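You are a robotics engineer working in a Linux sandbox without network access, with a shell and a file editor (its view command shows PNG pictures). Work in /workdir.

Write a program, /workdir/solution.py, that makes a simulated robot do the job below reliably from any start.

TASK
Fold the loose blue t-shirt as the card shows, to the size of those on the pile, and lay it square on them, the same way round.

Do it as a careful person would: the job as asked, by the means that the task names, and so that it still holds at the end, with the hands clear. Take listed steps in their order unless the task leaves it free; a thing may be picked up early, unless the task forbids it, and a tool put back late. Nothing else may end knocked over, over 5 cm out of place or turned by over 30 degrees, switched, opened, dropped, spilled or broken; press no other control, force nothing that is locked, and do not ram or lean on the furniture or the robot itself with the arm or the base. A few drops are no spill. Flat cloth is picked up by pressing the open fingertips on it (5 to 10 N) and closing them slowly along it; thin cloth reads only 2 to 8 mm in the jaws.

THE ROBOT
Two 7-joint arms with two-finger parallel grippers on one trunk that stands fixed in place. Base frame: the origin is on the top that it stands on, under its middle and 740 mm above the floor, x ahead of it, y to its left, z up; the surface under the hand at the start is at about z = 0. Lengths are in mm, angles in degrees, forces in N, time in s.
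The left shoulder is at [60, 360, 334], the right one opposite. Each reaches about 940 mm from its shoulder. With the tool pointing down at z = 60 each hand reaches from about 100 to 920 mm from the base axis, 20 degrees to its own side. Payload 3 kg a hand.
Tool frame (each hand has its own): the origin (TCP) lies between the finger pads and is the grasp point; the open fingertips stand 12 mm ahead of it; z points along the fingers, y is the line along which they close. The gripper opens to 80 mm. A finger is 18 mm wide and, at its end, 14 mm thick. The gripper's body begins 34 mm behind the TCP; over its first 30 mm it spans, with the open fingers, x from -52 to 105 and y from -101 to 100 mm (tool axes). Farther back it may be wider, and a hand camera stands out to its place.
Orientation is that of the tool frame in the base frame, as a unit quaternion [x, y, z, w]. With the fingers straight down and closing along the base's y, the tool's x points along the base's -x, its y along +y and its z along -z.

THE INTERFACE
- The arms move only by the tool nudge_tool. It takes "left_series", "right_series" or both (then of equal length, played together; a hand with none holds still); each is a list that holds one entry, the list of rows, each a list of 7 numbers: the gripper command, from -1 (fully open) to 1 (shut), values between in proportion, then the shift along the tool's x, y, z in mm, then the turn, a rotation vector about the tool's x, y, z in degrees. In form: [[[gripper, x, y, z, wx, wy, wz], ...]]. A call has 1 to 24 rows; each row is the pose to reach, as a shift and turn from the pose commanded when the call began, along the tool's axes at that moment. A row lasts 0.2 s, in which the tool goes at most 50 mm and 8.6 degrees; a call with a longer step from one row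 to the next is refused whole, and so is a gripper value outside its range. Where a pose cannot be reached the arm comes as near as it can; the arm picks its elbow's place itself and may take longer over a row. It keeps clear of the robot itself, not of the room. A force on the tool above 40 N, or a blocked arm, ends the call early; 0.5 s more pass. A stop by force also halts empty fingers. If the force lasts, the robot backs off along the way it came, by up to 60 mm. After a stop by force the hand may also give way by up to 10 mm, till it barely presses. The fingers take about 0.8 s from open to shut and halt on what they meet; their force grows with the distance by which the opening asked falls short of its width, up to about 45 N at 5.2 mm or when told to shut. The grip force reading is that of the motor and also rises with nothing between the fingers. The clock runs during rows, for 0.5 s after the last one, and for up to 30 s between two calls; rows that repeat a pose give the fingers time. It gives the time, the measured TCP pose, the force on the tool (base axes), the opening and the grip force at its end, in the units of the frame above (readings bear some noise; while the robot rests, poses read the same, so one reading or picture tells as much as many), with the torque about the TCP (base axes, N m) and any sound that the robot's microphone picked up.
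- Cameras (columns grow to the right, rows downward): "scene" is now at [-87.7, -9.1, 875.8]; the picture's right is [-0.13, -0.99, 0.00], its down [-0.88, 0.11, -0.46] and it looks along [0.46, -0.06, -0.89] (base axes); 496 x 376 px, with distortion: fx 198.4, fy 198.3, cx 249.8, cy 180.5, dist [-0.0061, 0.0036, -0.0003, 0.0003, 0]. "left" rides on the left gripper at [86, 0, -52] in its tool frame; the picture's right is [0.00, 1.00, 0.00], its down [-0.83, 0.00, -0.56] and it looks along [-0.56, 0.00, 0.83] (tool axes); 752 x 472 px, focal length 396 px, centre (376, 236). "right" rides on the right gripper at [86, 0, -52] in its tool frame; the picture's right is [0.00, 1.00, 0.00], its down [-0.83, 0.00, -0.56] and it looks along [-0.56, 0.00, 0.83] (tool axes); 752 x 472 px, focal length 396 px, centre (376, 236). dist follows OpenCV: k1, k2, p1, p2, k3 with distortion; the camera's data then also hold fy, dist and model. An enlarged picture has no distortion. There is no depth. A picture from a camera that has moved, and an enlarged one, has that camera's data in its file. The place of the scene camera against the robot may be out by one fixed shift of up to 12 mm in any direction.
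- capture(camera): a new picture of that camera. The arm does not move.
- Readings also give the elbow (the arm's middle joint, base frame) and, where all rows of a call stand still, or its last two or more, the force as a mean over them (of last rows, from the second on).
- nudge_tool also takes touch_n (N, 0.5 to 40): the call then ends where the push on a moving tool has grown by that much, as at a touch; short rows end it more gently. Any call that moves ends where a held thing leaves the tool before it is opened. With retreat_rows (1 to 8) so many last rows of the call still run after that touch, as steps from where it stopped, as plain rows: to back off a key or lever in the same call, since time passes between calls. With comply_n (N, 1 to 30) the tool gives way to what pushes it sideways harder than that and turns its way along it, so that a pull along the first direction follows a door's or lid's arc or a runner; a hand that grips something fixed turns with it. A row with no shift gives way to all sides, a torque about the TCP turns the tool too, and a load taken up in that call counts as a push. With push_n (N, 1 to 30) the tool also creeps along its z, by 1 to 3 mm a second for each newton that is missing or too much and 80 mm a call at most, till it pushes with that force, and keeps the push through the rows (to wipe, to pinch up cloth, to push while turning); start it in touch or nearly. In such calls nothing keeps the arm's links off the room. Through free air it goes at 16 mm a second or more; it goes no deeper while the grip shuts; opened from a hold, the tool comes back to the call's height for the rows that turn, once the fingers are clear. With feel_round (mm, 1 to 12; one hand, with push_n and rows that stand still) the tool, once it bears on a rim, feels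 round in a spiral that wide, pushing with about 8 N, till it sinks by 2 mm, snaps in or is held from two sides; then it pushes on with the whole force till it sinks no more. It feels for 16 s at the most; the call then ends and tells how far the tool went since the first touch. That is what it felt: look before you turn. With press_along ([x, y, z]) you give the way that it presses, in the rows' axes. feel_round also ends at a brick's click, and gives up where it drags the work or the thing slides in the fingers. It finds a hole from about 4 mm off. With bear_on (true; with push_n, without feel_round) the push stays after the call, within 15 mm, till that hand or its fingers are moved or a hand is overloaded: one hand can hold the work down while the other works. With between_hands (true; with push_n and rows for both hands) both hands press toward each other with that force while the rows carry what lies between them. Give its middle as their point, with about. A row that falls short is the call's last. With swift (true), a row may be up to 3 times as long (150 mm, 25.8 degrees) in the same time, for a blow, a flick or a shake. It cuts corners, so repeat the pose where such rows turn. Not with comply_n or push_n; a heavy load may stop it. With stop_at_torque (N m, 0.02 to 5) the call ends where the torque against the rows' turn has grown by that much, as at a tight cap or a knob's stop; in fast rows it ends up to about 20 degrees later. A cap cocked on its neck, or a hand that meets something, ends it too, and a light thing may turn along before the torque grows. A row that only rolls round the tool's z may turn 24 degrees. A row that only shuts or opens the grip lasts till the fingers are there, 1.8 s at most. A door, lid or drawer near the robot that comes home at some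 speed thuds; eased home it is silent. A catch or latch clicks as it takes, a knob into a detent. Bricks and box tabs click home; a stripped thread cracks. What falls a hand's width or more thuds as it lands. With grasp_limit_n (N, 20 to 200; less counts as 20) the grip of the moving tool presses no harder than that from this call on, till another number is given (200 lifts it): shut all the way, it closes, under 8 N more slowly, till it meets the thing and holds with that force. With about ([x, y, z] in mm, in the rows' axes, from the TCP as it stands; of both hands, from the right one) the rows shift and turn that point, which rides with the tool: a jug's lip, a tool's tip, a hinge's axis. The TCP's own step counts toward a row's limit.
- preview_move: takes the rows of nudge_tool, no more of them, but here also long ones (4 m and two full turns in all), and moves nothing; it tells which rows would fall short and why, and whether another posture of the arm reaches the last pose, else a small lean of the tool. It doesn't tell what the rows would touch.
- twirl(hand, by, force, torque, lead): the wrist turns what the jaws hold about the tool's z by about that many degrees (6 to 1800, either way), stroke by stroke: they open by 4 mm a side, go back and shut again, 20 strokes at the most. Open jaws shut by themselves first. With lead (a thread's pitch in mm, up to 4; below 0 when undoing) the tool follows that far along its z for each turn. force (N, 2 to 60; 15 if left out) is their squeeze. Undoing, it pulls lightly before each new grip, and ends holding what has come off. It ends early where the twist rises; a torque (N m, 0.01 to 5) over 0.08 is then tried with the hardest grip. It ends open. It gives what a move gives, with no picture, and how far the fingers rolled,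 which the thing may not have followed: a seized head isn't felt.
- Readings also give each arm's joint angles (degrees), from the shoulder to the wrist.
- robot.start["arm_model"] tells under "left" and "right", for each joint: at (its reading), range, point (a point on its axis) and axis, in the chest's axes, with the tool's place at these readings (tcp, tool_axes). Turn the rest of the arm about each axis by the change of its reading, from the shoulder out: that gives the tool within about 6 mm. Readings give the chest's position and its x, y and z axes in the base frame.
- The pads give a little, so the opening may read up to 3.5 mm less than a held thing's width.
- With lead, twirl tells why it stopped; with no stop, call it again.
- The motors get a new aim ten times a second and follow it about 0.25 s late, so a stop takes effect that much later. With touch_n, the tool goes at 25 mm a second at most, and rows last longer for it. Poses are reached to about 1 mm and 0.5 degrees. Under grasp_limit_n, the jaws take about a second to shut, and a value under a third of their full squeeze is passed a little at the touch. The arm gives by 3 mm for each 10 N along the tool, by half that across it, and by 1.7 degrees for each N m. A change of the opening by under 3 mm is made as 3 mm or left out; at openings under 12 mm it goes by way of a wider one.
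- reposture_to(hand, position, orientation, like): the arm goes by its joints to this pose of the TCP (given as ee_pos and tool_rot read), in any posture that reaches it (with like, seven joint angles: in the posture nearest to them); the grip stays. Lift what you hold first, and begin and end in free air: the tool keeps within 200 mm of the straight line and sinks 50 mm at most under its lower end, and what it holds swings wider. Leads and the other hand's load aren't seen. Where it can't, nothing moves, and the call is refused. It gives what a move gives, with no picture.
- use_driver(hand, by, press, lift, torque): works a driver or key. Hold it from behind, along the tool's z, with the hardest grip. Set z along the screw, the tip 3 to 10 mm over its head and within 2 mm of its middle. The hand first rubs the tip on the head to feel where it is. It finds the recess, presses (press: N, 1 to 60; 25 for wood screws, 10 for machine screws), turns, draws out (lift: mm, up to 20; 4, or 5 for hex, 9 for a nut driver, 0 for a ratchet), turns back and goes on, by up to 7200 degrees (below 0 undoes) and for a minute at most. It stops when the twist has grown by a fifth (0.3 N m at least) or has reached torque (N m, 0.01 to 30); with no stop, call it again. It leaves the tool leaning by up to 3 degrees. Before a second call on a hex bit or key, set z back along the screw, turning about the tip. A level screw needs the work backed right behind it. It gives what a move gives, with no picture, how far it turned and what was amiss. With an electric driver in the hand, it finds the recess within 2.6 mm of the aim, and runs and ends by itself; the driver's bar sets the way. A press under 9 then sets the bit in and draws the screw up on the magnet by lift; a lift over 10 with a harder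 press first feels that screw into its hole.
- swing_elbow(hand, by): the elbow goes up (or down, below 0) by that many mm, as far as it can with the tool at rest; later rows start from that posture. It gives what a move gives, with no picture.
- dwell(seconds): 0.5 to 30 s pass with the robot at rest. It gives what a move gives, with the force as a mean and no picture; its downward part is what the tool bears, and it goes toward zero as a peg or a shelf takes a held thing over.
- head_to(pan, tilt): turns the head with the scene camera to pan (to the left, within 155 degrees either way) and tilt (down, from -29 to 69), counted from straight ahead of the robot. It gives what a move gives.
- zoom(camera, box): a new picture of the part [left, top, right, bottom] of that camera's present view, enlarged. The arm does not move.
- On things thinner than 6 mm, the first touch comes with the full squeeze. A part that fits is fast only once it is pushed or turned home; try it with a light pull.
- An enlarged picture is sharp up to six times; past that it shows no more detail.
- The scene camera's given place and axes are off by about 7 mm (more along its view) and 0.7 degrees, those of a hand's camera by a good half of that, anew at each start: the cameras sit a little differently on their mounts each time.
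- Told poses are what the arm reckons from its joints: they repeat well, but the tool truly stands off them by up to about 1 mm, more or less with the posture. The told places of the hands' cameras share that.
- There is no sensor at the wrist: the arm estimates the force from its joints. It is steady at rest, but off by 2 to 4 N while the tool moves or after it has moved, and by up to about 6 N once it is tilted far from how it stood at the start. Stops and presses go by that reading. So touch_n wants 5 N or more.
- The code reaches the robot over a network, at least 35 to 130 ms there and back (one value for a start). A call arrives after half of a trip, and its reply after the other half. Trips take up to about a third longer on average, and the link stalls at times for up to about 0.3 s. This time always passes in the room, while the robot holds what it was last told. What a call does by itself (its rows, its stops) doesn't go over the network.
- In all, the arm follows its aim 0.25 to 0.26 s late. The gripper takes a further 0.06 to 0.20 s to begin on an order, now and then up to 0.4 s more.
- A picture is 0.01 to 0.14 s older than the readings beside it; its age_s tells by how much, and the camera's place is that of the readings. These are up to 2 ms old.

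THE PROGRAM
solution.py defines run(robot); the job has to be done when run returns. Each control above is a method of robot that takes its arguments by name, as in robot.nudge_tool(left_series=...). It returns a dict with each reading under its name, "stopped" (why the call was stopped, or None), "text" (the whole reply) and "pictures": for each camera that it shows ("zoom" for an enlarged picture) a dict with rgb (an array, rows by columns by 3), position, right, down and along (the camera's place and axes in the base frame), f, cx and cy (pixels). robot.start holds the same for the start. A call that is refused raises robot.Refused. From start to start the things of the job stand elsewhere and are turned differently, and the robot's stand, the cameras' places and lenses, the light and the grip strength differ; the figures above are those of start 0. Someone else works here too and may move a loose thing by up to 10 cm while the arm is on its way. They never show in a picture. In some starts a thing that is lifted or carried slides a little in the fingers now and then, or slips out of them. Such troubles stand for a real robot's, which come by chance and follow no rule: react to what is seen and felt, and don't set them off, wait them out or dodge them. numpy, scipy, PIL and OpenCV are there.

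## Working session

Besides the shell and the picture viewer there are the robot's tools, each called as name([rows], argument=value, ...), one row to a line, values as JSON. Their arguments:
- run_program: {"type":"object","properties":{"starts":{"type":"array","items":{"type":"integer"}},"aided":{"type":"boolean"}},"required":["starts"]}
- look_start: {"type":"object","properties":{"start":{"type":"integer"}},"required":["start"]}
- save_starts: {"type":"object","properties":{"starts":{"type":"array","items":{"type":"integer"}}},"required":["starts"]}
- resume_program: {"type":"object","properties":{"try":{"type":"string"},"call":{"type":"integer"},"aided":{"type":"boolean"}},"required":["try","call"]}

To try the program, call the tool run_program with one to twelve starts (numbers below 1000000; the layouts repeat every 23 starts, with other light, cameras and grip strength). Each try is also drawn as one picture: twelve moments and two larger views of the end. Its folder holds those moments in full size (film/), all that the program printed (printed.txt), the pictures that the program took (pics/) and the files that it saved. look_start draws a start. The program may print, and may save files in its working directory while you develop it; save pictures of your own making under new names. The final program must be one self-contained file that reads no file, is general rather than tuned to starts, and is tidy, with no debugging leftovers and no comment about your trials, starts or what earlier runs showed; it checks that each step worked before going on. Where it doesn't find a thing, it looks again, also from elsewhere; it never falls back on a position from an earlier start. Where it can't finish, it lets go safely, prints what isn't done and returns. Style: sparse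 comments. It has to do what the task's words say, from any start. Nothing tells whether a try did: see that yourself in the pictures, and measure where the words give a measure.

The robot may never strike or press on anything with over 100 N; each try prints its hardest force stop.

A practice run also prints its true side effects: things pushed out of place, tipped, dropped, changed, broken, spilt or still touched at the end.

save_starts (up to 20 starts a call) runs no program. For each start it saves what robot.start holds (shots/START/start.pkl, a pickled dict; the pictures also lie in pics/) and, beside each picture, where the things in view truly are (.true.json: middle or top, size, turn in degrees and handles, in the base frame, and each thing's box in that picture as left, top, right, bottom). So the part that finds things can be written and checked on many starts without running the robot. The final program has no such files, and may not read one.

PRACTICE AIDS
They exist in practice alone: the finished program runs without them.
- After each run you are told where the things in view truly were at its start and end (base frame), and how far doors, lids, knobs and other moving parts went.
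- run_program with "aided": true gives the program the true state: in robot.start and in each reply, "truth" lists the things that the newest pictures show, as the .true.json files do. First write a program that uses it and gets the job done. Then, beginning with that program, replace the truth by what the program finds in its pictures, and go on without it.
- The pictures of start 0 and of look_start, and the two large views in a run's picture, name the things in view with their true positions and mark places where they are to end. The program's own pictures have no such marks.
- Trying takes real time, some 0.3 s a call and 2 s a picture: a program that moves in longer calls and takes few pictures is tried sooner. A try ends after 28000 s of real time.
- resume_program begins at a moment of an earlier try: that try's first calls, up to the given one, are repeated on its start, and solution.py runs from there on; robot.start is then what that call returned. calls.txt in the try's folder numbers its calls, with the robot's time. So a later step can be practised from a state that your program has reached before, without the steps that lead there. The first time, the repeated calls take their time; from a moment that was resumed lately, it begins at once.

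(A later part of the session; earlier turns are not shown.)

```bash
cd /workdir; cat dev/job.py dev/top.py dev/main.py dev/dbg.py dev/devlib.py
```

```text
class Spot:
    """A place on the cloth's edge and the way out of the cloth there; a corner also has the way to its tip."""

    def __init__(self, p, out, tip=None, inset=12.0, opening=36.0, thick=2.4):
        self.seen = self.p = np.array(p, float)
        self.out, self.inset, self.opening, self.thick = unit(out), inset, opening, thick
        self.tip = None if tip is None else unit(tip)
        self.aside = np.zeros(2) if tip is None else 22 * (self.tip - self.out * (self.tip @ self.out))
        self.hover, self.shift, self.limit = np.zeros(2), np.zeros(2), np.inf

    def middle(self):
        """Where the fingers go; beyond the limit in x they keep farther from the tip."""
        p = self.p - self.inset * self.out - self.aside
        return p - unit(self.aside) * max(p[0] - self.limit, 0)

    def above(self, z=100):
        return at(self.middle() + self.hover, self.thick + z)


def near_yaw(yaw, play=(10, 20, 30)):
    """Yaws round a wanted one, each with its cost."""
    return {yaw + d: 1.2 * abs(d) for d in (0, *play, *np.negative(play))}


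def either_way(h, p, out, play=(15, 30, 45)):
    """The yaws with which a hand at p closes about along out."""
    mid = heading(p - FOOT[h]) - 30 * SIDE[h]
    return {mid + wrap(yaw - mid): cost for s in (90, -90) for yaw, cost in near_yaw(heading(out) + s, play).items()}


def pair(x, y, z, span, down=0.0):
    half = perp(along(down)) * span / 2
    return {"left": at((x, y) + half, z), "right": at((x, y) - half, z)}


class Hands(Arms):
    """Looking at the shirt, pinching it and carrying it."""

    def __init__(self, robot):
        super().__init__(robot)
        self.wall = self.room = self.pile = self.top = self.shape = None
        self.pads = {h: [PADS] + [find_pads(p) for c, p in robot.start["pictures"].items() if c == h] for h in HANDS}

    def withdraw(self, hands):
        """Brings empty hands up, away from the wall and to their own side, without turning them."""
        near, far = sorted(HANDS, key=lambda h: self.pos(h)[0])
        gap = self.pos(far) - self.pos(near)
        if len(hands) == 2 and gap[0] > 200 and SIDE[far] * gap[1] < 200 and self.pos(far)[2] < 300:
            x, y, z = self.pos(near)
            self.move({near: [([x, y, max(z, 70)], None, OPEN), ([max(x, 325), SIDE[near] * 150, max(z, 90)],)]})
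        ways, wall = {}, self.wall or np.inf
        for h in hands:
            x, y, z = self.pos(h)
            if z < 370 or x > wall - 200:
                aside = [np.clip(x, 300, wall - 260), SIDE[h] * max(SIDE[h] * y, 130), max(z, 380)]
                ways[h] = [([min(x, wall - 75), y, max(z, 110)],), (aside, None, OPEN)]
        if ways:
            self.move(ways)

    def station(self, places):
        """Brings empty hands to (place, turn), in a natural posture."""
        self.withdraw(places)
        plain = {h: (*place, OPEN) for h, place in places.items() if abs(self.now[h + "_joint angles"][4]) < 125}
        if plain:
            self.move(plain, rest=1)
        for h, (goal, turn) in places.items():
            like = self.posture(h, goal, turn)
            astray = abs(self.now[h + "_joint angles"][2] - like[2]) > 12 or dist(self.aim[h][:5], np.r_[goal, turn]) > 5
            if astray and not self.reposture(h, goal, turn, like):
                clear = [350, 250 * SIDE[h], 400]
                self.reposture(h, clear, (0, 0), self.posture(h, clear, (0, 0)))
                self.move({h: (goal, turn, OPEN)}, rest=1)

    def picture(self, h):
        reply = self.robot.capture(camera=h)
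        self.reply = reply  # DEV
        pic = reply["pictures"][h]
        if self.width(h) > 78:
            self.pads[h].append(find_pads(pic))
        pic = remounted(pic, np.median(self.pads[h], 0))
        self.pic = pic  # DEV
        return pic

    def see(self, pic, z=3.0):
        """Finds the loose shirt in a picture; False if it is not there or runs out of it."""
        self.top = top_view(pic, z)
        mask = ndi.binary_fill_holes(largest(blue(self.top) & self.room.free))
        self.shape = Shape(mask)
        shown = top_view(pic, z, np.ones(np.shape(pic["rgb"])[:2], np.uint8)) > 0
        return self.shape.area > 12000 and shown[ndi.binary_dilation(mask, iterations=3)].all()

    def look(self, tag="", near=False):
        far = self.wall - 290
        for x, y in [(far, 70), (340, 70), (340, -90), (far, 240)][near:]:
            self.station({"left": ([x, y, 620], (0, -27)), "right": ([360, -420, 430], (0, 0))})
            whole = self.see(self.picture("left"))
            keep(self, tag)  # DEV
            if whole:
                return
        if self.shape.area < 12000:
            raise Trouble("the shirt is not to be seen")

    def approach(self, h, spot, yaws, leans):
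        turn, margin = self.room.turn(h, [spot.above(12), spot.above()], yaws, leans)
        log("  take", h, spot.middle(), np.array(turn), margin)  # DEV
        if margin < -8:
            raise Trouble("the cloth is out of reach")
        return turn

    def take(self, spots, yaws, leans=LEANS, via=None):
        """Pinches the cloth's edge at one spot for each hand, after a close look at it."""
        turns = {h: self.approach(h, s, yaws[h], leans) for h, s in spots.items()}
        ways = {h: [(s.above(240) if via is None else via, turns[h], jaws(s.opening)), (s.above(),)] for h, s in spots.items()}
        if len(spots) == 2 and (spots["left"].p - spots["right"].p)[1] < 100:
            first = max(HANDS, key=lambda h: spots[h].p[0])
            if first == "right":
                self.go({"left": ([330, 260, 420], (0, 0))})
            self.go({first: ways.pop(first)})
        self.go(ways, rest=1)
        self.upright(spots)
        self.grasp(spots, leans)

    def grasp(self, spots, leans):
        """Looks closely from above the spots and pinches them, a little deeper after a miss."""
        for attempt in range(3):
            if attempt:
                self.go({h: [(None, None, jaws(s.opening)), (self.pos(h) + [0, 0, 30],), (s.above(),)] for h, s in spots.items()}, rest=1)
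            for h, s in spots.items():
                self.aim_at(h, s)
                s.inset += 8 * (attempt > 0)
            self.pinch(spots, {h: self.approach(h, s, {self.turn(h)[0]: 0}, leans) for h, s in spots.items()})
            spots = {h: s for h, s in spots.items() if not self.holds(h)}
            if not spots:
                return
        raise Trouble("the cloth is not in the fingers")

    def pinch(self, spots, turns):
        low = {h: 12 * np.cos(np.radians(t[1])) + 9 * abs(np.sin(np.radians(t[1]))) + spots[h].thick - 1.6 for h, t in turns.items()}
        self.go({h: (at(s.middle(), low[h] + 22), turns[h]) for h, s in spots.items()})
        down = {h: [(at(s.middle(), low[h] + z),) for z in (10, 5, 0)] for h, s in spots.items()}
        if not self.move(down, touch_n=16):
            for h in spots:
                if self.now[h + "_wrist_force"][2] < 10:
                    self.move({h: down[h][-1]}, step=5, touch_n=12)
        self.go({h: (None, None, SHUT) for h in spots}, rest=1)
        log("  pinch", self.now["t"], {h: (self.now[h + "_ee_pos"], self.width(h), self.now[h + "_wrist_force"][2]) for h in spots})  # DEV

    def aim_at(self, h, s):
        """Moves a spot to where the hand's own camera shows it."""
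        top = top_view(self.picture(h), s.thick)
        close = Shape(blue(top))
        s.shift = self.shape.shift(close.mask, (warmth(top) > 0.1) & ~hull(largest(close.mask)), s.seen)
        p = close.edge(s.seen + s.shift, s.out) if s.tip is None else close.tip(s.seen + s.shift, s.tip, 30)
        log("  fine", h, s.shift, None if p is None else p - s.seen)  # DEV
        if p is None or dist(p, s.seen) > 45:
            raise Trouble("the cloth is not where it was")
        s.p = p

    def lift(self, hands, z):
        ways = {h: [(self.pos(h) + [0, 0, 8],), (at(self.pos(h), z),)] for h in hands}
        if not self.move(ways):
            self.go(ways, step=15)
        self.holding(hands)

    def holding(self, hands):
        if not all(map(self.holds, hands)):
            raise Trouble("the cloth is not in the fingers")

    def carry(self, path, yaws, leans=LEANS, **options):
        """Moves the hands through places {hand: place}, each with the yaw given for it and the lean that it needs or has."""
        ways = {h: [] for h in path[0]}
        for places, yaw in zip(path, yaws if isinstance(yaws, list) else [yaws] * len(path)):
            for h in ways:
                turn, margin = self.room.turn(h, [places[h]], {yaw[h]: 0}, leans or [self.turn(h)[1]])
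                if margin < 5: log("  tight", h, places[h], np.array(turn), margin)  # DEV
                ways[h].append((places[h], turn))
        self.go(ways, **options)
        self.holding(ways)

    def let_go(self, hands=HANDS, comb=(0, 0)):
        self.go({h: [(None, None, jaws(26)), (self.pos(h) + at(comb, 2),), (self.pos(h) + at(comb, 45),)] for h in hands})

    def set_down(self):
        """After a mishap: lays down what a hand still holds and opens both."""
        held = [h for h in HANDS if self.holds(h)]
        high = [h for h in held if self.pos(h)[2] > 120]
        if held == ["right"] and self.pos("right")[1] < -330:
            self.move({"right": (at(self.pos("right"), min(self.pos("right")[2], 110)),)}, touch_n=15)
        elif len(held) == 1 and high:
            h, other = HANDS[::SIDE[held[0]]]
            self.station({other: ([360, -420 * SIDE[h], 430], (0, 0))})
            self.move({h: [([380, -20 * SIDE[h], self.pos(h)[2]], (0, 0)), ([400, 60 + 160 * SIDE[h], 40],)]})
        elif high:
            x = np.mean([self.pos(h)[0] for h in held])
            self.move({h: (at(self.pos(h) + [np.clip(x, 330, 520) - x, 0, 0], 60),) for h in held})
        self.move({h: [(None, None, jaws(40)), (self.pos(h) + [0, 0, 50 * (self.pos(h)[2] < 200)],)] for h in HANDS})


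ROUNDS = 4


class Job(Stacking):
    def survey(self):
        self.go({h: (at(self.pos(h), 430),) for h in HANDS})
        for y in (70, -40, 200):
            self.go({"left": ([350, y, 620], (0, -27)), "right": (CARD_VIEWS[0], (0, -5))}, rest=2)
            self.wall = find_wall(self.picture("left"))
            if self.wall:
                return self.survey_card()
        raise Trouble("the table's far edge is not to be seen")

    def attempt(self):
        if self.room is None:
            self.survey()
        if self.pile:
            self.fetch()
        self.spread()
        log("FLAT")  # DEV
        self.fold()
        self.stack()

    def work(self):
        for _ in range(ROUNDS):
            try:
                self.attempt()
                print("Done: the shirt lies folded and square on the pile.")
                return
            except (Trouble, self.robot.Refused) as trouble:
                amiss = trouble
                log(self.now["t"], "ROUND FAILED", str(trouble)[:200])  # DEV
                self.set_down()
            if self.now["t"] > PATIENCE:
                break
        self.withdraw(HANDS)
        print(f"Not done: {amiss}.")


FORCE = [False] * 9
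def run(robot):
    FORCE.append(which(robot) in (8, 15, 21))
    try: Job(robot).work()
    except Exception: log("CRASH", traceback.format_exc()[-900:])
import time, builtins, pickle, traceback
T0 = time.time()
def log(*a):
    with open("log.txt", "a") as f: builtins.print(*[np.round(x, 1).tolist() if isinstance(x, np.ndarray) else (round(float(x), 2) if isinstance(x, (float, np.floating)) else x) for x in a], file=f)
def trace(s, part, options):
    r = s.now
    with open("trace.txt", "a") as f:
        f.write(f"{r['t']} w{time.time()-T0:.0f} n{len(next(iter(part.values())))} {options} " + " | ".join(f"{h[0]} {r[h+'_ee_pos']} e{np.round(s.measured(h)-s.aim[h][:6],0).tolist()} q{[round(v) for v in r[h+'_joint angles']]} w{r[h+'_grip_width']} g{r[h+'_gripper_force']} F{r[h+'_wrist_force']}" for h in part) + "\n")
    if r["stopped"] and "as much as was asked" not in r["stopped"]: log(r["t"], "STOP", r["stopped"][:120])
    for h in part:
        if (dist(s.measured(h), s.aim[h][:6]) > 8 and not options) or h + " hand out of reach" in r["text"]: log(r["t"], "SHORT", h, s.measured(h), "aim", s.aim[h][:6], r[h + "_joint angles"], " / ".join(l[-90:] for l in r["text"].split("\n") if h + " hand out of" in l)[:300])
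def shirt_truth(r):
    for t in (r.get("truth") or []):
        if t["name"] == "blue t-shirt": return t
_n = [0]
def save(top, tag, marks=(), t=None, lines=(), crop=(50, 560)):
    im = top[:, :, ::-1].copy()
    for l in lines: cv2.polylines(im, [np.round(map_px(l) * 16).astype(np.int32)], True, (0, 255, 255), 1, cv2.LINE_AA, 4)
    for p in marks: cv2.circle(im, tuple(int(round(v)) for v in map_px(p)), 3, (0, 0, 255), -1)
    if t:
        log("   truth", [[int(v) for v in p] for p in t["own_corners"] + [t["neck"]]], "top", t["top_z"], "corners", [[int(v) for v in p[:2]] for p in t["corners"]])
        for p, s in zip(t["own_corners"] + [t["neck"]], ["H1", "H2", "S1", "S2", "N"]):
            q = tuple(int(round(v)) for v in map_px(p)); cv2.circle(im, q, 2, (0, 255, 0), -1); cv2.putText(im, s, q, 0, 0.4, (0, 255, 0), 1)
    _n[0] += 1
    cv2.imwrite(f"v{_n[0]:02d}_{tag}.png", im[:400 if crop[1] < 600 else None, crop[0]:crop[1]])
def which(robot):
    xs = [549.7,572.2,484.4,509.5,484.8,549.0,551.6,556.5,534.3,576.9,522.3,636.5,558.0,601.2,601.6,549.6,524.6,514.8,551.5,569.3,607.2,554.9,516.5]
    return int(np.argmin(np.abs(np.array(xs) - robot.start["left_ee_pos"][0])))

def keep(j, tag):
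    _n[0] += 1
    pickle.dump(dict(pic=j.pic, truth=j.reply.get("truth"), wall=j.room.wall, card=(j.room.card.origin, j.room.card.heading)), open(f"k{_n[0]:02d}_{tag}.pkl", "wb"))
def sketch(j, tag, frame=None, top=None, marks=(), lines=(), crop=(50, 560)):
    full = np.vstack([HALF, HALF[::-1] * [-1, 1]]); _n[0] -= 1
    save(j.top, tag, marks, shirt_truth(j.reply), list(lines) + ([frame.table(full)] if frame else []) + ([top.table(full[full[:, 1] < 60])] if top else []), crop)
def fresh(tag):
    import os
    return next(f"{tag}{i}.pkl" for i in range(99) if not os.path.exists(f"{tag}{i}.pkl"))


def scan(j, tag):
    """Stereo pictures of the package on the table."""
    j.see(j.pic); f = j.package(0)[0]; x = min(f.origin[0] - 60, j.room.wall - 230); pics = []
    for dx, dy in ((0, 0), (0, 60), (-60, 0), (0, -60)):
        j.go({"left": ([x + dx, f.origin[1] + dy, 400], (0, -18))}, rest=1); pics.append(j.picture("left"))
    pickle.dump(dict(pics=pics, truth=j.reply.get("truth"), pile=(f.origin, f.heading, 0)), open(f"{tag}.pkl", "wb"))
def resume(robot, wall=None, card=((450, -450), 0)):
    j = Job(robot)
    if wall: j.room = Room(wall, Frame(*card))
    else: j.survey()
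    return j
```

```bash
cd /workdir; cat dev/fit.py dev/see.py dev/tow.py
```

```text
# Half the outline of the flat shirt: (across, down from the collar tips), from the neck to the hem.
HALF = np.array([(0, 21), (32, 16), (58, 0), (85, 17), (162, 48), (239, 88), (266, 112),
                 (207, 203), (175, 198), (173, 472), (0, 472)], float)


def resample(line, step):
    s = np.r_[0, np.cumsum(np.linalg.norm(np.diff(line, axis=0), axis=1))]
    t = np.arange(step / 2, s[-1], step)
    return np.stack([np.interp(t, s, line[:, k]) for k in (0, 1)], 1)


def outline(half):
    """Points round a symmetric outline and their outward normals."""
    p = resample(half, 6.0)
    d = np.gradient(p, axis=0)
    n = np.stack([d[:, 1], -d[:, 0]], 1) / np.linalg.norm(d, axis=1, keepdims=True)
    return np.vstack([p, p * [-1, 1]]), np.vstack([n, n * [-1, 1]])


class Frame:
    """Where a garment lies: the middle of its collar end and the heading from there to the hem."""

    def __init__(self, origin, down):
        self.origin, self.heading = np.array(origin, float), float(down)
        self.down = along(down)
        self.side = perp(self.down)
        self.axes = np.array([self.side, self.down])

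    def table(self, p):
        return self.origin + np.asarray(p, float) @ self.axes

    def own(self, p):
        return (np.asarray(p, float)[..., :2] - self.origin) @ self.axes.T


class Shape:
    """A silhouette in the top view."""

    def __init__(self, mask):
        self.mask = mask
        self.points = points(mask)
        self.area = mask.sum() * CELL ** 2
        self.depth = ndi.gaussian_filter(ndi.distance_transform_edt(mask) - ndi.distance_transform_edt(~mask), 1) * CELL

    def inside(self, p):
        """How far within the edge points lie; below zero outside."""
        return ndi.map_coordinates(self.depth, np.moveaxis(map_px(np.atleast_2d(p))[..., ::-1], -1, 0), order=1, mode="nearest")

    def agreement(self, frame, model, slack=7.0):
        p, n = frame.table(model[0]), model[1] @ frame.axes
        facing = (self.inside(p - 4 * n) - self.inside(p + 4 * n)) / 8
        return np.exp(-(self.inside(p) / slack) ** 2 / 2) * np.clip((facing - 0.5) / 0.35, 0, 1)

    def refine(self, frame, model, slacks=(14, 9, 6)):
        x = np.r_[frame.origin, frame.heading]
        for slack in slacks:
            w = np.sqrt(self.agreement(Frame(x[:2], x[2]), model, slack))
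            x = least_squares(lambda v: np.r_[w * self.inside(Frame(v[:2], v[2]).table(model[0])), 0.05 * (v - x)],
                              x, x_scale=[1, 1, 0.3], max_nfev=8).x
        return Frame(x[:2], x[2])

    def fits(self, model, headings=range(0, 360, 5), count=6):
        """The best places for a model outline, of which only a part may show."""
        shrink, reach = 3, 64
        field = cv2.resize(self.mask.astype(np.float32), None, fx=1 / shrink, fy=1 / shrink, interpolation=cv2.INTER_AREA)
        middle = model[0].mean(0)
        found = []
        for down in headings:
            axes = Frame((0, 0), down).axes
            kernel = np.zeros((2 * reach + 1,) * 2, np.float32)
            for gap in (-12, -6, 6, 12):
                q = np.round(reach - (model[0] - middle + gap * model[1]) @ axes / (CELL * shrink)).astype(int)
                np.add.at(kernel, (q[:, 0], q[:, 1]), -np.sign(gap))
            score = cv2.filter2D(field, -1, kernel, borderType=cv2.BORDER_CONSTANT)
            r, c = np.unravel_index(score.argmax(), score.shape)
            found.append((score.max(), Frame(map_xy(r * shrink + 1, c * shrink + 1) - middle @ axes, down)))
        peaks = [f for i, f in enumerate(found) if f[0] >= max(found[i - 1][0], found[(i + 1) % len(found)][0])]
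        frames = [self.refine(f, model) for _, f in sorted(peaks, key=lambda f: -f[0])[:count]]
        return sorted(frames, key=lambda f: -self.agreement(f, model).sum())

    def shift(self, cloth, table, p, reach=60, size=75):
        """How far the silhouette has to be moved to agree with a closer look round p."""
        c, r = np.round(map_px(p)).astype(int)
        pad = reach + size
        seen = np.pad(cloth.astype(np.float32) - table, pad)[r + reach:r + pad + size + 1, c + reach:c + pad + size + 1]
        known = np.pad(np.tanh(self.depth / 4).astype(np.float32), pad, constant_values=-1)[r:r + 2 * pad + 1, c:c + 2 * pad + 1]
        moves = (np.moveaxis(np.indices((2 * reach + 1,) * 2), 0, -1) - reach) * CELL
        score = cv2.matchTemplate(known, seen, cv2.TM_CCORR) - 4 * np.linalg.norm(moves, axis=-1)
        return moves[np.unravel_index(score.argmax(), score.shape)]

    def edge(self, p, out, within=35.0):
        """Where a line through p leaves the silhouette, or None."""
        line = p + np.arange(-within, within)[:, None] * unit(out)
        d = self.inside(line)
        leaves = np.nonzero((d[:-1] > 0) & (d[1:] <= 0))[0]
        return line[leaves[np.argmin(np.abs(leaves - within))]] + unit(out) / 2 if len(leaves) else None

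    def tip(self, p, out, within=45.0):
        """The farthest point in a direction, near p, or None."""
        near = self.points[np.linalg.norm(self.points - p, axis=1) < within]
        if not len(near):
            return None
        k = near @ unit(out)
        return near[k > k.max() - 2.5].mean(0) + unit(out) * 2

    def corners(self):
        """The outer corners: each one's place, the way out of it and how sharp it is."""
        found = []
        for p in cv2.approxPolyDP(cv2.convexHull(self.points.astype(np.float32)), 10, True)[:, 0].astype(float):
            near = self.points[np.linalg.norm(self.points - p, axis=1) < 45]
            found.append((p, unit(p - near.mean(0)), 1 - len(near) * CELL ** 2 / (np.pi * 45 ** 2 / 2)))
        return found


SHIRT = outline(HALF)
AREA = 2 * cv2.contourArea(HALF.astype(np.float32))
TOP = tuple(a[(SHIRT[0][:, 1] < 70)] for a in SHIRT)
BODY = tuple(a[(SHIRT[0][:, 1] > 260)] for a in SHIRT)
AHEAD = range(-30, 31, 5)


SIZE, TOLERANCE = np.array([214.0, 244.0]), 18.0
FOLDED = outline(np.array([(0, -116), (50, -114), (95, -106), (103, -40), (105, 70), (104, 111), (0, 112)], float))


def blue(rgb):
    sure = ndi.binary_opening(warmth(rgb, 100) < -0.21)
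    return ndi.binary_opening((warmth(rgb) < -0.25) & ndi.binary_dilation(sure, iterations=2))


# Where the open fingers show to a hand camera that sits as told: columns from the middle, and top row.
PADS = np.array([(152.0, 359.0)] * 2)


def find_pads(pic):
    light = cv2.GaussianBlur(np.asarray(pic["rgb"]).max(2).astype(np.float32), (0, 0), 1.2)[320:440]
    found = []
    for half in (light[:, 110:280], light[:, 641:471:-1]):
        pad, behind = np.percentile(half, [8, 70])
        dark = largest(ndi.binary_opening(half < 0.65 * pad + 0.35 * behind, np.ones((9, 9))))
        inner = np.nonzero(dark.any(0))[0].max(initial=0)
        if inner < 45:
            return PADS
        found.append((265.5 - inner, 320 + np.median(dark[:, inner - 40:inner - 18].argmax(0))))
    return np.array(found)


def remounted(pic, pads, depth=100.0):
    """The picture with its camera put where the view of the fingers shows it to be."""
    seen = depth * PADS[:, 0].sum() / pads[:, 0].sum()
    right = (pads[0, 0] - pads[1, 0]) / 2 * seen / pic["f"]
    down = ((PADS[0, 1] - pic["cy"]) * depth - (pads[:, 1].mean() - pic["cy"]) * seen) / pic["f"]
    axes = np.array([pic["right"], pic["down"], pic["along"]])
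    return dict(pic, position=pic["position"] + np.array([right, down, depth - seen]) @ axes)


def wood(top):
    """The bare table in a top view."""
    warm = warmth(top)
    return warm > 0.55 * np.median(warm[warm > 0.1]) if (warm > 0.1).any() else warm > 0.1


def find_wall(pic):
    bare = ndi.binary_opening(wood(top_view(pic, 0)), iterations=3)[:, (MAP[0, :, 1] > -150) & (MAP[0, :, 1] < 330)]
    rows = np.nonzero(bare.mean(1) > 0.3)[0]
    return float(MAP[rows[0], 0, 0]) if len(rows) else None


def find_card(pic, wall):
    """The card's near left corner, facing along its depth; None if there is none."""
    top = top_view(pic, 0)
    light, bare = top.astype(float).mean(2), wood(top)
    paper = ~bare & ~blue(top) & (light > 0.5 * np.median(light[bare])) & (MAP[..., 0] > 200) & (MAP[..., 0] < wall - 20)
    paper = largest(ndi.binary_opening(ndi.binary_fill_holes(ndi.binary_closing(paper, iterations=2)), iterations=4))
    if paper.sum() * CELL ** 2 < 8000:
        return None
    hull = cv2.approxPolyDP(cv2.convexHull(points(paper).astype(np.float32)), 7, True)[:, 0]
    a, b = max(zip(hull, np.roll(hull, -1, 0)), key=lambda e: 2 * (e[0][1] - e[1][1]) - dist(*e))
    front = Frame(a, heading(perp(b - a)))
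    own = front.own(points(paper))
    return Frame(front.table([own[own[:, 1] < 25, 0].max(), 0]), front.heading)


def relief(pics, xy, heights):
    """The height at each place of a grid, from pictures taken side by side."""
    def grain(pic):
        light = np.log(np.asarray(pic["rgb"], np.float32).sum(2) + 20)
        return cv2.GaussianBlur(light, (0, 0), 0.8) - cv2.GaussianBlur(light, (0, 0), 5)

    grains, score = [grain(p) for p in pics], []
    for z in heights:
        grid = np.dstack([xy, np.full(xy.shape[:2], z)])
        seen = np.array([cv2.remap(g, project(p, grid).astype(np.float32), None, cv2.INTER_LINEAR) for p, g in zip(pics, grains)])
        common, total = (cv2.GaussianBlur(v, (0, 0), 2.5) for v in (seen.mean(0) ** 2, (seen ** 2).mean(0)))
        score.append(common / (total + 1e-6))
    return ndi.median_filter(heights[np.argmax(score, 0)], 5)


def grid(frame, half):
    g = np.arange(-half, half + 1, CELL)
    return frame.table(np.stack(np.meshgrid(g, g), -1))


def pile_mask(top):
    return largest(ndi.binary_fill_holes(ndi.binary_closing(blue(top) & (MAP[..., 1] < -390), iterations=6)))


def box_frame(dots, toward):
    """The middle of a squarish set of points, facing the way of its sides nearest to a heading, and its size."""
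    if len(dots) < 100:
        raise Trouble("no shirt is to be seen there")
    middle, _, angle = cv2.minAreaRect(dots.astype(np.float32))
    frame = Frame(middle, toward + wrap(angle - toward, 90))
    return frame, np.ptp(frame.own(dots), axis=0)


def filled(dots, size):
    """The share of its box that the hull of a set of points fills."""
    return cv2.contourArea(cv2.convexHull(dots.astype(np.float32))) / size.prod()


class Pile(Frame):
    """The top shirt of the pile, facing toward its collar, as pictures from above show it."""

    def __init__(self, pics):
        middle = points(pile_mask(top_view(pics[0], 40))).mean(0)
        self.height = float(np.median(relief(pics, grid(Frame(middle, 0), 70), np.arange(0, 130, 1.0)))) + 6
        top = top_view(pics[0], self.height - 14)
        self.shape = Shape(pile_mask(top))
        motif = points(ndi.binary_erosion(self.shape.mask, iterations=6) & wood(top))
        toward = heading(self.shape.points.mean(0) - motif.mean(0)) if len(motif) > 100 else 0
        frame = self.shape.refine(box_frame(self.shape.points, toward)[0], FOLDED)
        super().__init__(frame.origin, frame.heading)

    def load(self, pics):
        """The points of the cloth that lies on the pile or juts over it."""
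        xy = grid(self, 260)
        heights = relief(pics, xy, self.height + np.arange(-30, 50, 2.0))
        uv = project(pics[0], np.dstack([xy, np.clip(heights, self.height, self.height + 15)]))
        cloth = blue(cv2.remap(np.asarray(pics[0]["rgb"]), uv.astype(np.float32), None, cv2.INTER_LINEAR))
        return xy[largest(ndi.binary_opening(cloth & ((heights > self.height) | (self.shape.inside(xy) < -4)), iterations=2))]


# A shirt towed by a corner of its fold follows like a trailer, whose length goes by the way that is left.
HITCH_LEFT, HITCH, SKEW = (70, 170), (175, 92), 3.2
KNOTS, STEPS, GYRATION = 7, 28, 84.0
RIM = np.array([(a, b) for a in (-1, -0.5, 0, 0.5, 1) for b in (-1, -0.5, 0, 0.5, 1) if max(abs(a), abs(b)) == 1]) * (100, 116)
CORNERS = RIM[np.abs(RIM).min(1) >= 100]


def misplaced(frame, goal):
    return float(np.abs(goal.own(frame.table(CORNERS)) - CORNERS).max())


def trail(frame, grip, slips, length):
    """The ways of the fingers and of the shirt's rim, the headings of the pull, and where the shirt ends."""
    share, step = (np.arange(STEPS) + 0.5) / STEPS, length / STEPS
    slips = np.interp(share, np.linspace(0, 1, len(slips)), slips)
    turn = np.r_[0, np.cumsum(np.degrees(np.sin(slips) * step / np.interp(length * (1 - share), HITCH_LEFT, HITCH)))]
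    pull = heading(unit(grip - frame.origin) + unit(CORNERS[0] @ frame.axes)) - SKEW + turn
    hand = grip + np.vstack([(0, 0), np.cumsum(step * along((pull[1:] + pull[:-1]) / 2 + np.degrees(slips)).T, 0)])
    frames = [Frame(p, frame.heading + a) for p, a in zip(hand, turn)]
    held = frame.own(grip)
    return hand, np.array([f.table(RIM - held) for f in frames]), pull, Frame(frames[-1].table(-held), frames[-1].heading)


def tow_plan(start, grip, goal, room):
    """A smooth tow that keeps off the card and the arm's foot as well as it can."""
    def cost(x):
        hand, rim, _, end = trail(start, grip, x[1:], 100 * x[0])
        brush = np.r_[np.linalg.norm(rim - FOOT["right"], axis=2).min(1) - 85, room.card_gap(rim, 0).min(1)]
        knock = np.r_[np.linalg.norm(hand - FOOT["right"], axis=1) - 185, room.card_gap(hand, 0) - 95]
        return np.r_[0.07 * np.minimum(brush, 0), 0.2 * np.minimum(knock, 0), 2.5 * x[1:], 4 * np.diff(x[1:]), 0.5 * x[0],
                     0.25 * (end.table(CORNERS) - goal.table(CORNERS)).ravel(), hand[-1] - goal.table(start.own(grip))]

    guess = np.r_[max(dist(start.origin, goal.origin), 10) / 100, np.zeros(KNOTS)]
    x = least_squares(cost, guess, bounds=(np.r_[0, [-0.8] * KNOTS], np.r_[15, [0.8] * KNOTS]), max_nfev=40, ftol=1e-4).x
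    return trail(start, grip, x[1:], 100 * x[0])[::2]


def tugs(frame, grip):
    """Short pulls at a corner of a shirt that lies flat: the way of the fingers, and where the shirt then lies."""
    arm = grip - frame.origin
    for angle, length in itertools.product(range(-50, 51, 5), range(2, 50, 2)):
        slide = length * along(heading(arm) + angle)
        turn = perp(arm) @ slide / GYRATION ** 2
        way = slide + turn * perp(arm)
        # At the open end, a pull across only draws the layers apart.
        if arm @ frame.down < 0 or unit(way) @ frame.down > 0.85:
            yield way, Frame(frame.origin + slide, frame.heading + np.degrees(turn))
```

```bash
cd /workdir; cat dev/spread.py dev/fold.py
```

```text
# The hanging shirt is drawn out along the table between these distances from the robot.
NEAREST, FARTHEST, COLLAR_Y = 100.0, 650.0, -15.0
# The robot's seconds after which it does not begin anew.
PATIENCE = 1800


class Spreading(Hands):
    """Step 1 of the card: the shirt ends flat and face down, with its hem by the wall."""

    def spread(self):
        sides, tried = itertools.cycle((90, 180, 135, 225, 45, 180, 270)), [None]
        while self.now["t"] < PATIENCE:
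            turn = len(tried) - 1  # DEV
            self.look(f"s{turn}", near=self.shape is None)
            body, hem = self.hem()
            frame = body or self.shoulders()
            face_up = frame and self.print_shows(frame, 190 if body else 110)
            sleeves = frame and self.sleeve_tips(frame, face_up)
            ready = body and not face_up and abs(wrap(body.heading)) < 90
            log(self.now["t"], "STATE", turn, "area", self.shape.area / AREA, "up", face_up, "body", body and round(body.heading), "frame", frame and round(frame.heading), "sleeves", bool(sleeves))  # DEV
            sketch(self, f"s{turn}", body, None if body else frame, list(hem or ()) + list(sleeves or ())[:1])  # DEV
            if ready and self.lies_flat(body):
                return
            try:
                if ready and tried[-1] != "hem":
                    tried.append("hem")
                    self.hang_by_hem(hem, body)
                elif sleeves and tried[-1] != "sleeves" and abs(wrap(heading(sleeves[0] - sleeves[1]) - 90)) < 60:
                    tried.append("sleeves")
                    self.hang_by_sleeves(sleeves)
                elif sleeves and tried[-2:] != ["lead"] * 2:
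                    tried.append("lead")
                    self.open_out(sleeves[0], unit(sleeves[0] - sleeves[1]))
                else:
                    tried.append("corner")
                    self.open_out(*self.corner(next(sides)))
            except (Trouble, self.robot.Refused) as trouble:
                log(self.now["t"], "TROUBLE", str(trouble)[:200])  # DEV
                self.set_down()
        raise Trouble("the shirt does not come to lie flat")

    def print_shows(self, frame, start):
        top = cv2.GaussianBlur(self.top.astype(np.float32), (0, 0), 0.7)
        red, inner = top[..., 0] / (top[..., 2] + 5), self.shape.depth > 12
        v, u = frame.own(points(inner & (red > np.median(red[inner]) + 0.2))).T
        return bool(((np.abs(v) < 80) & (u > start) & (u < 320)).sum() * CELL ** 2 > 400)

    def hem(self):
        """The place of the lower body, if it lies open, and the hem's corners on its sides +1 and -1."""
        found = [(0.0, None, None)]
        for body in self.shape.fits(BODY, AHEAD, 2) + self.shape.fits(BODY, np.add(AHEAD, 180), 2):
            corners = [self.shape.tip(body.table(HALF[-2] * [s, 1]), np.array([s, 0.8]) @ body.axes, 70) for s in (1, -1)]
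            off = np.abs(self.shape.inside(body.table(BODY[0])))
            wings = self.shape.inside(body.table([(s * 185, u) for s in (1, -1) for u in range(90, 200, 10)])).reshape(2, -1).max(1)
            log("  hem", body.heading, np.percentile(off, [50, 80, 100]), wings)  # DEV
            if all(c is not None for c in corners) and np.percentile(off, 80) < 20 and off.max() < 60 and wings.min() > -12:
                found.append((self.shape.agreement(body, BODY, 12).mean() + 0.01 * np.minimum(wings, 10).sum(), body, corners))
        return max(found, key=lambda f: f[0])[1:]

    def shoulders(self):
        """The place of collar and shoulders, if they lie open between the sleeves."""
        middle = np.abs(TOP[0][:, 0]) < 140
        frames = [self.shape.refine(f, TOP) for f in self.shape.fits(SHIRT) + self.shape.fits(TOP)]
        found = [(self.shape.agreement(f, TOP)[middle].mean(), f) for f in frames if self.sleeve_tips(f, False)]
        log("  shoulders", [round(float(f[0]), 2) for f in found])  # DEV
        return max([(0.7, None)] + found, key=lambda f: f[0])[1]

    def sleeve_tips(self, frame, face_up):
        """Both sleeve tips, or None; with the first in the left hand, the shirt hangs facing the robot."""
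        sides = (-1, 1) if face_up else (1, -1)
        tips = [self.shape.tip(frame.table([s * 245, 115]), s * frame.side, 85) for s in sides]
        return tips if all(t is not None for t in tips) and dist(*tips) > 400 and self.shape.area > 0.45 * AREA else None

    def lies_flat(self, body):
        top = self.shape.refine(self.shape.fits(SHIRT, AHEAD)[0], TOP)
        shoulders = np.abs(self.shape.inside(top.table(TOP[0][np.abs(TOP[0][:, 0]) < 110]))).max()
        hem = np.abs(self.shape.inside(body.table([(v, HALF[-1, 1]) for v in range(-110, 111, 20)]))).max()
        across, short = body.own(top.origin)
        log("  flat", shoulders, hem, across, short, wrap(top.heading - body.heading))  # DEV
        return (abs(wrap(body.heading)) < 14 and abs(wrap(top.heading - body.heading)) < 7 and self.shape.area > 0.85 * AREA
                and shoulders < 26 and hem < 14 and abs(across) < 35 and -35 < short < 20)

    def corner(self, toward):
        """A sharp corner that the left hand reaches, on one side of the cloth if there is one."""
        def worth(corner):
            p, out, sharp = corner
            margin = self.room.turn("left", [at(p - 16 * out, 14)], either_way("left", p, out))[1]
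            return 0.5 * sharp + unit(p - self.shape.points.mean(0)) @ along(toward) - 3 * (margin < 0)
        return max(self.shape.corners(), key=worth)[:2]

    def open_out(self, p, out):
        """Hangs the shirt by one corner, then by that and the one that hung lowest."""
        log("OPEN_OUT", p, out)  # DEV
        self.take({"left": Spot(p, out, out, inset=16, opening=44, thick=3.5)}, {"left": either_way("left", p, out)})
        foot, head = np.array([270, max(self.room.right, -110)]), np.array([self.wall - 190, 0.0])
        head[1] = foot[1] + np.sqrt(570 ** 2 - (head - foot)[0] ** 2)
        way = unit(head - foot)
        yaw = {"left": heading(way) - 90}
        self.go({"left": (at(self.pos("left") + [40 * (p[0] < 200), 0, 0], 150),)})
        self.carry([{"left": at(foot, 620)}], yaw, smooth=True)
        self.carry([{"left": at(foot + s * way, z)} for s, z in ((0, 545), (60, 515), (490, 100), (570, 30))], yaw)
        self.station({"right": (at(foot + [70, 0], 430), (0, -20))})
        self.see(self.picture("right"))
        keep(self, "rope")  # DEV
        p = max((c[0] for c in self.shape.corners()), key=lambda c: dist(c, head))
        out = unit(p - head)
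        sketch(self, "rope", marks=[p])  # DEV
        self.take({"right": Spot(p, out, out, thick=3)}, {"right": near_yaw(heading(out) + 90)})
        end = self.wall - 92
        start = max(end - 395, 255)
        self.lay_wide([(start, 420)], [(start, 365), (start + 50, 333), (end - 110, 130), (end, 24)])

    def hang_by_sleeves(self, tips):
        """Lays the shirt out toward the robot, which leaves its hem smooth by the wall."""
        log("SLEEVES", np.array(tips))  # DEV
        spots = {h: Spot(p, p - q, p - q, inset=14, opening=40, thick=3) for h, p, q in zip(HANDS, tips, tips[::-1])}
        self.take(spots, dict.fromkeys(HANDS, near_yaw(heading(tips[0] - tips[1]) - 90, (15, 30, 45))))
        start = self.wall - 105
        end = max(start - 345, 285)
        self.lay_wide([(start, 430)], [(start, 375), (start - 50, 340), (end + 80, 130), (end, 45)])

    def lay_wide(self, hang, lay):
        """Lifts two far corners and lays out what hangs between them; the ways are lists of (x, z)."""
        span = min(self.raise_pair(100) - 4, 500)
        y = max(self.room.right + span / 2, 0)
        log("  span", span)  # DEV
        for way in ([(340, 430)] + hang, lay):
            self.carry([pair(x, y, z, span) for x, z in way], dict.fromkeys(HANDS, 0), smooth=True)
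        self.let_go()

    def hang_by_hem(self, corners, body):
        """Lifts the shirt clear by its hem and draws it out along the table, clear of the card."""
        log("HEM", np.array(corners))  # DEV
        spots = {h: Spot(p, SIDE[h] * body.side, SIDE[h] * body.side + body.down) for h, p in zip(HANDS, corners)}
        self.take(spots, dict.fromkeys(HANDS, near_yaw(body.heading, (10, 20))))
        span, far = self.raise_pair(70) + 6, min(self.wall - 66, FARTHEST)
        slope = (self.room.middle - COLLAR_Y) / (far - NEAREST)
        down = float(np.degrees(np.arctan(slope)))
        end = far - slope * span / 2
        early = max(end - NEAREST - 465, 0)
        ways = [[(end - 90, 250), (end - 60, 495)],
                [(end - 60, 495), (NEAREST, 495)],
                [(NEAREST, 462), (NEAREST + early + 55, 410), (end - 110, 130), (end, 24)]]
        log("  span", span)  # DEV
        for way in ways:
            self.carry([pair(x, COLLAR_Y + slope * (x - NEAREST), z, span, down) for x, z in way], dict.fromkeys(HANDS, down), smooth=True)
        self.let_go()

    def raise_pair(self, z):
        self.lift(HANDS, z)
        return dist(*map(self.pos, HANDS))


# Where the first fold line runs at the sleeve and at the hem, and how far the second is from the edge that it leaves.
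FIRST_LINE, SECOND_LINE = np.array([100.0, 111.0]), np.array([198.0, 209.0])
SLEEVE, HEM = 100.0, 440.0
# The last fold: share of the way, height, yaw and lean of the hands.
ROLL = [(0.14, 65, 118, 20), (0.45, 100, 85, 10), (0.72, 115, 55, 12), (1, 32, 37, 18)]
# The collar half is laid this far to the left and beyond the hem, since it slides back when the shirt is towed.
AHEAD_OF_TOW = (7, 12)
# Postures for it. With the left elbow far out, the two wrists keep apart.
ELBOWS = {"left": [-76, 71, 102, 157, -48, 64, -62], "right": [43, -16, -8, 160, 32, 47, -125]}


class Folding(Spreading):
    """Steps 2 to 4 of the card."""

    def fold(self):
        top = self.shape.refine(self.shape.fits(SHIRT, AHEAD)[0], TOP)
        frame = Frame(top.origin, heading(self.hem()[0].table(HALF[-1]) - top.origin))
        self.fold_side(frame, 1, FIRST_LINE)
        self.fold_side(frame, -1, SECOND_LINE - [self.edge_at(frame, 1, u) for u in (SLEEVE, HEM)])
        self.fold_over()

    def edge_at(self, frame, side, u):
        own = frame.own(self.shape.points)
        return (side * own[np.abs(own[:, 1] - u) < 12, 0]).max(initial=0)

    def length(self, frame):
        own = frame.own(self.shape.points)
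        return np.percentile(own[np.abs(own[:, 0]) < 60, 1], 99.7)

    def retry(self, step, done, what, tag=""):
        """Does a step, and again if the shirt has stayed as it was."""
        for _ in range(3):
            before = self.shape.area
            try:
                step()
            except Trouble as trouble:
                log(self.now["t"], "TROUBLE", str(trouble)[:200])  # DEV
                self.set_down()
            self.look(tag)
            sketch(self, tag)  # DEV
            if done():
                return
            if abs(self.shape.area / before - 1) > 0.05:
                break
        raise Trouble(what + " did not come out neat")

    def fold_side(self, frame, side, lines):
        def straight():
            stations = np.arange(60, 460, 20)
            off = np.array([self.edge_at(frame, side, u) for u in stations]) - np.interp(stations, (SLEEVE, HEM), lines)
            log("  edges", lines, *[np.array([self.edge_at(frame, s, u) for u in (60, 100, 160, 245, 340, 440)]) for s in (1, -1)], self.length(frame))  # DEV
            return np.abs(off).max() < 30
        self.retry(lambda: self.turn_in(frame, side, lines), straight, "a side's fold", "side")

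    def turn_in(self, frame, side, lines):
        """Folds one side in: the arm on that side takes the hem's corner, the other the sleeve."""
        own, other = HANDS[::side]
        out, to_tip = side * frame.side, np.array([side * 0.95, -0.1]) @ frame.axes
        sleeve = self.shape.tip(frame.table([side * 230, 100]), to_tip, 75)
        corner = self.shape.tip(frame.table([side * 165, self.length(frame)]), out + frame.down, 70)
        if sleeve is None or corner is None:
            raise Trouble("the side is not there")
        spots = {other: Spot(sleeve, out, to_tip, inset=14, thick=3), own: Spot(corner, out, out + frame.down, inset=10)}
        spots[own].limit = self.wall - 56 - max(-130 * out[0], 0)
        yaws = dict.fromkeys(HANDS, {frame.heading: 0})
        self.go({own: (at(corner - 70 * frame.down + 30 * out, 400), (frame.heading, 0)),
                 other: (at(frame.table([-side * 130, 130]), 300), (frame.heading, 0))})
        self.upright(HANDS)
        self.take({other: spots[other]}, yaws, [np.clip((sleeve[0] - 250) / 4, 0, 12)], via=at(frame.table([0, 130]), 130))
        self.take({own: spots[own]}, yaws, (0, 6, 12))
        ways = {}
        for (h, spot), line in zip(spots.items(), lines):
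            grip = self.pos(h)[:2]
            beyond = side * frame.own(grip - spot.shift)[0] - line
            ways[h] = self.arch(grip, grip - 2 * beyond * out, 22 if side > 0 else 28)
        self.carry([{h: ways[h][i] for h in HANDS} for i in range(4)], dict.fromkeys(HANDS, frame.heading), None, step=30)
        self.let_go()

    @staticmethod
    def arch(start, goal, end):
        """A pointed arch, on which the flap stays slack and does not pull at its fold."""
        top = 16 + 0.4 * dist(start, goal)
        return [at(start + (goal - start) * t, z) for t, z in ((0.25, 8 + top / 2), (0.5, top), (0.75, (top + end) / 2), (1, end))]

    def fold_over(self):
        def square():
            frame, size = box_frame(self.shape.points, 0)
            face_up = self.print_shows(Frame(frame.table([0, size[1] / 2]), frame.heading + 180), 110)
            log("PACK", size, self.shape.area / size.prod(), face_up)  # DEV
            return np.abs(size - SIZE + 5).max() < TOLERANCE and self.shape.area > 0.88 * size.prod() and face_up
        self.retry(self.collar_to_hem, square, "the last fold", "pack")

    def strip(self):
        """The middle line of the shirt with its sides in, from the collar tips on."""
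        frame = box_frame(self.shape.points, 0)[0]
        frame = Frame(frame.table([0, frame.own(self.shape.points)[:, 1].min()]), frame.heading)
        us = np.arange(60, 450, 30)
        slope, v = np.polyfit(us, [(self.edge_at(frame, 1, u) - self.edge_at(frame, -1, u)) / 2 for u in us], 1)
        return Frame(frame.table([v, 0]), frame.heading + np.degrees(slope))

    def collar_to_hem(self):
        """Rolls the collar half over onto the hem half, low enough to keep the sleeves shut in."""
        frame, spots = self.strip(), {}
        for h, side in SIDE.items():
            v = self.edge_at(frame, side, 70)
            p = self.shape.edge(frame.table([side * (v - 16), 35]), -frame.down, 60)
            if p is None:
                raise Trouble("the shoulder is not there")
            spots[h] = Spot(p + np.array([side * 16, 4]) @ frame.axes, np.array([side, -1]) @ frame.axes, inset=10, opening=40, thick=4.5)
            spots[h].hover = 70 * frame.down
        self.go({"left": ([300, 150, 540], (0, 0))})
        for h in HANDS:
            self.reposture(h, [310, 120 * SIDE[h], 230], (-135 * SIDE[h], 26), ELBOWS[h])
        self.go({h: (s.above(), (frame.heading - 135 * SIDE[h], 26), jaws(s.opening)) for h, s in spots.items()}, rest=1)
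        self.grasp(spots, [26])
        shift = np.mean([s.shift for s in spots.values()], 0)
        starts = np.array([self.pos(h)[:2] for h in HANDS])
        v, u = frame.own(starts - shift).T
        v += np.array([1, -1]) * max(164 - (v[0] - v[1]), 0) / 2
        goals = frame.table(np.c_[v, self.length(frame) - u] + AHEAD_OF_TOW) + shift
        limits = self.wall - 62 + np.array([1.45, -1.45]) * frame.heading
        goals -= frame.down * max((goals[:, 0] - limits).max(), 0)
        log("  span", dist(*starts), v, u, self.length(frame), goals, limits)  # DEV
        self.go({h: [(at(p + t * (goal - p), z), (frame.heading - yaw * SIDE[h], lean)) for t, z, yaw, lean in ROLL]
                 for h, p, goal in zip(HANDS, starts, goals)}, step=45)
        self.holding(HANDS)
        self.let_go()
```

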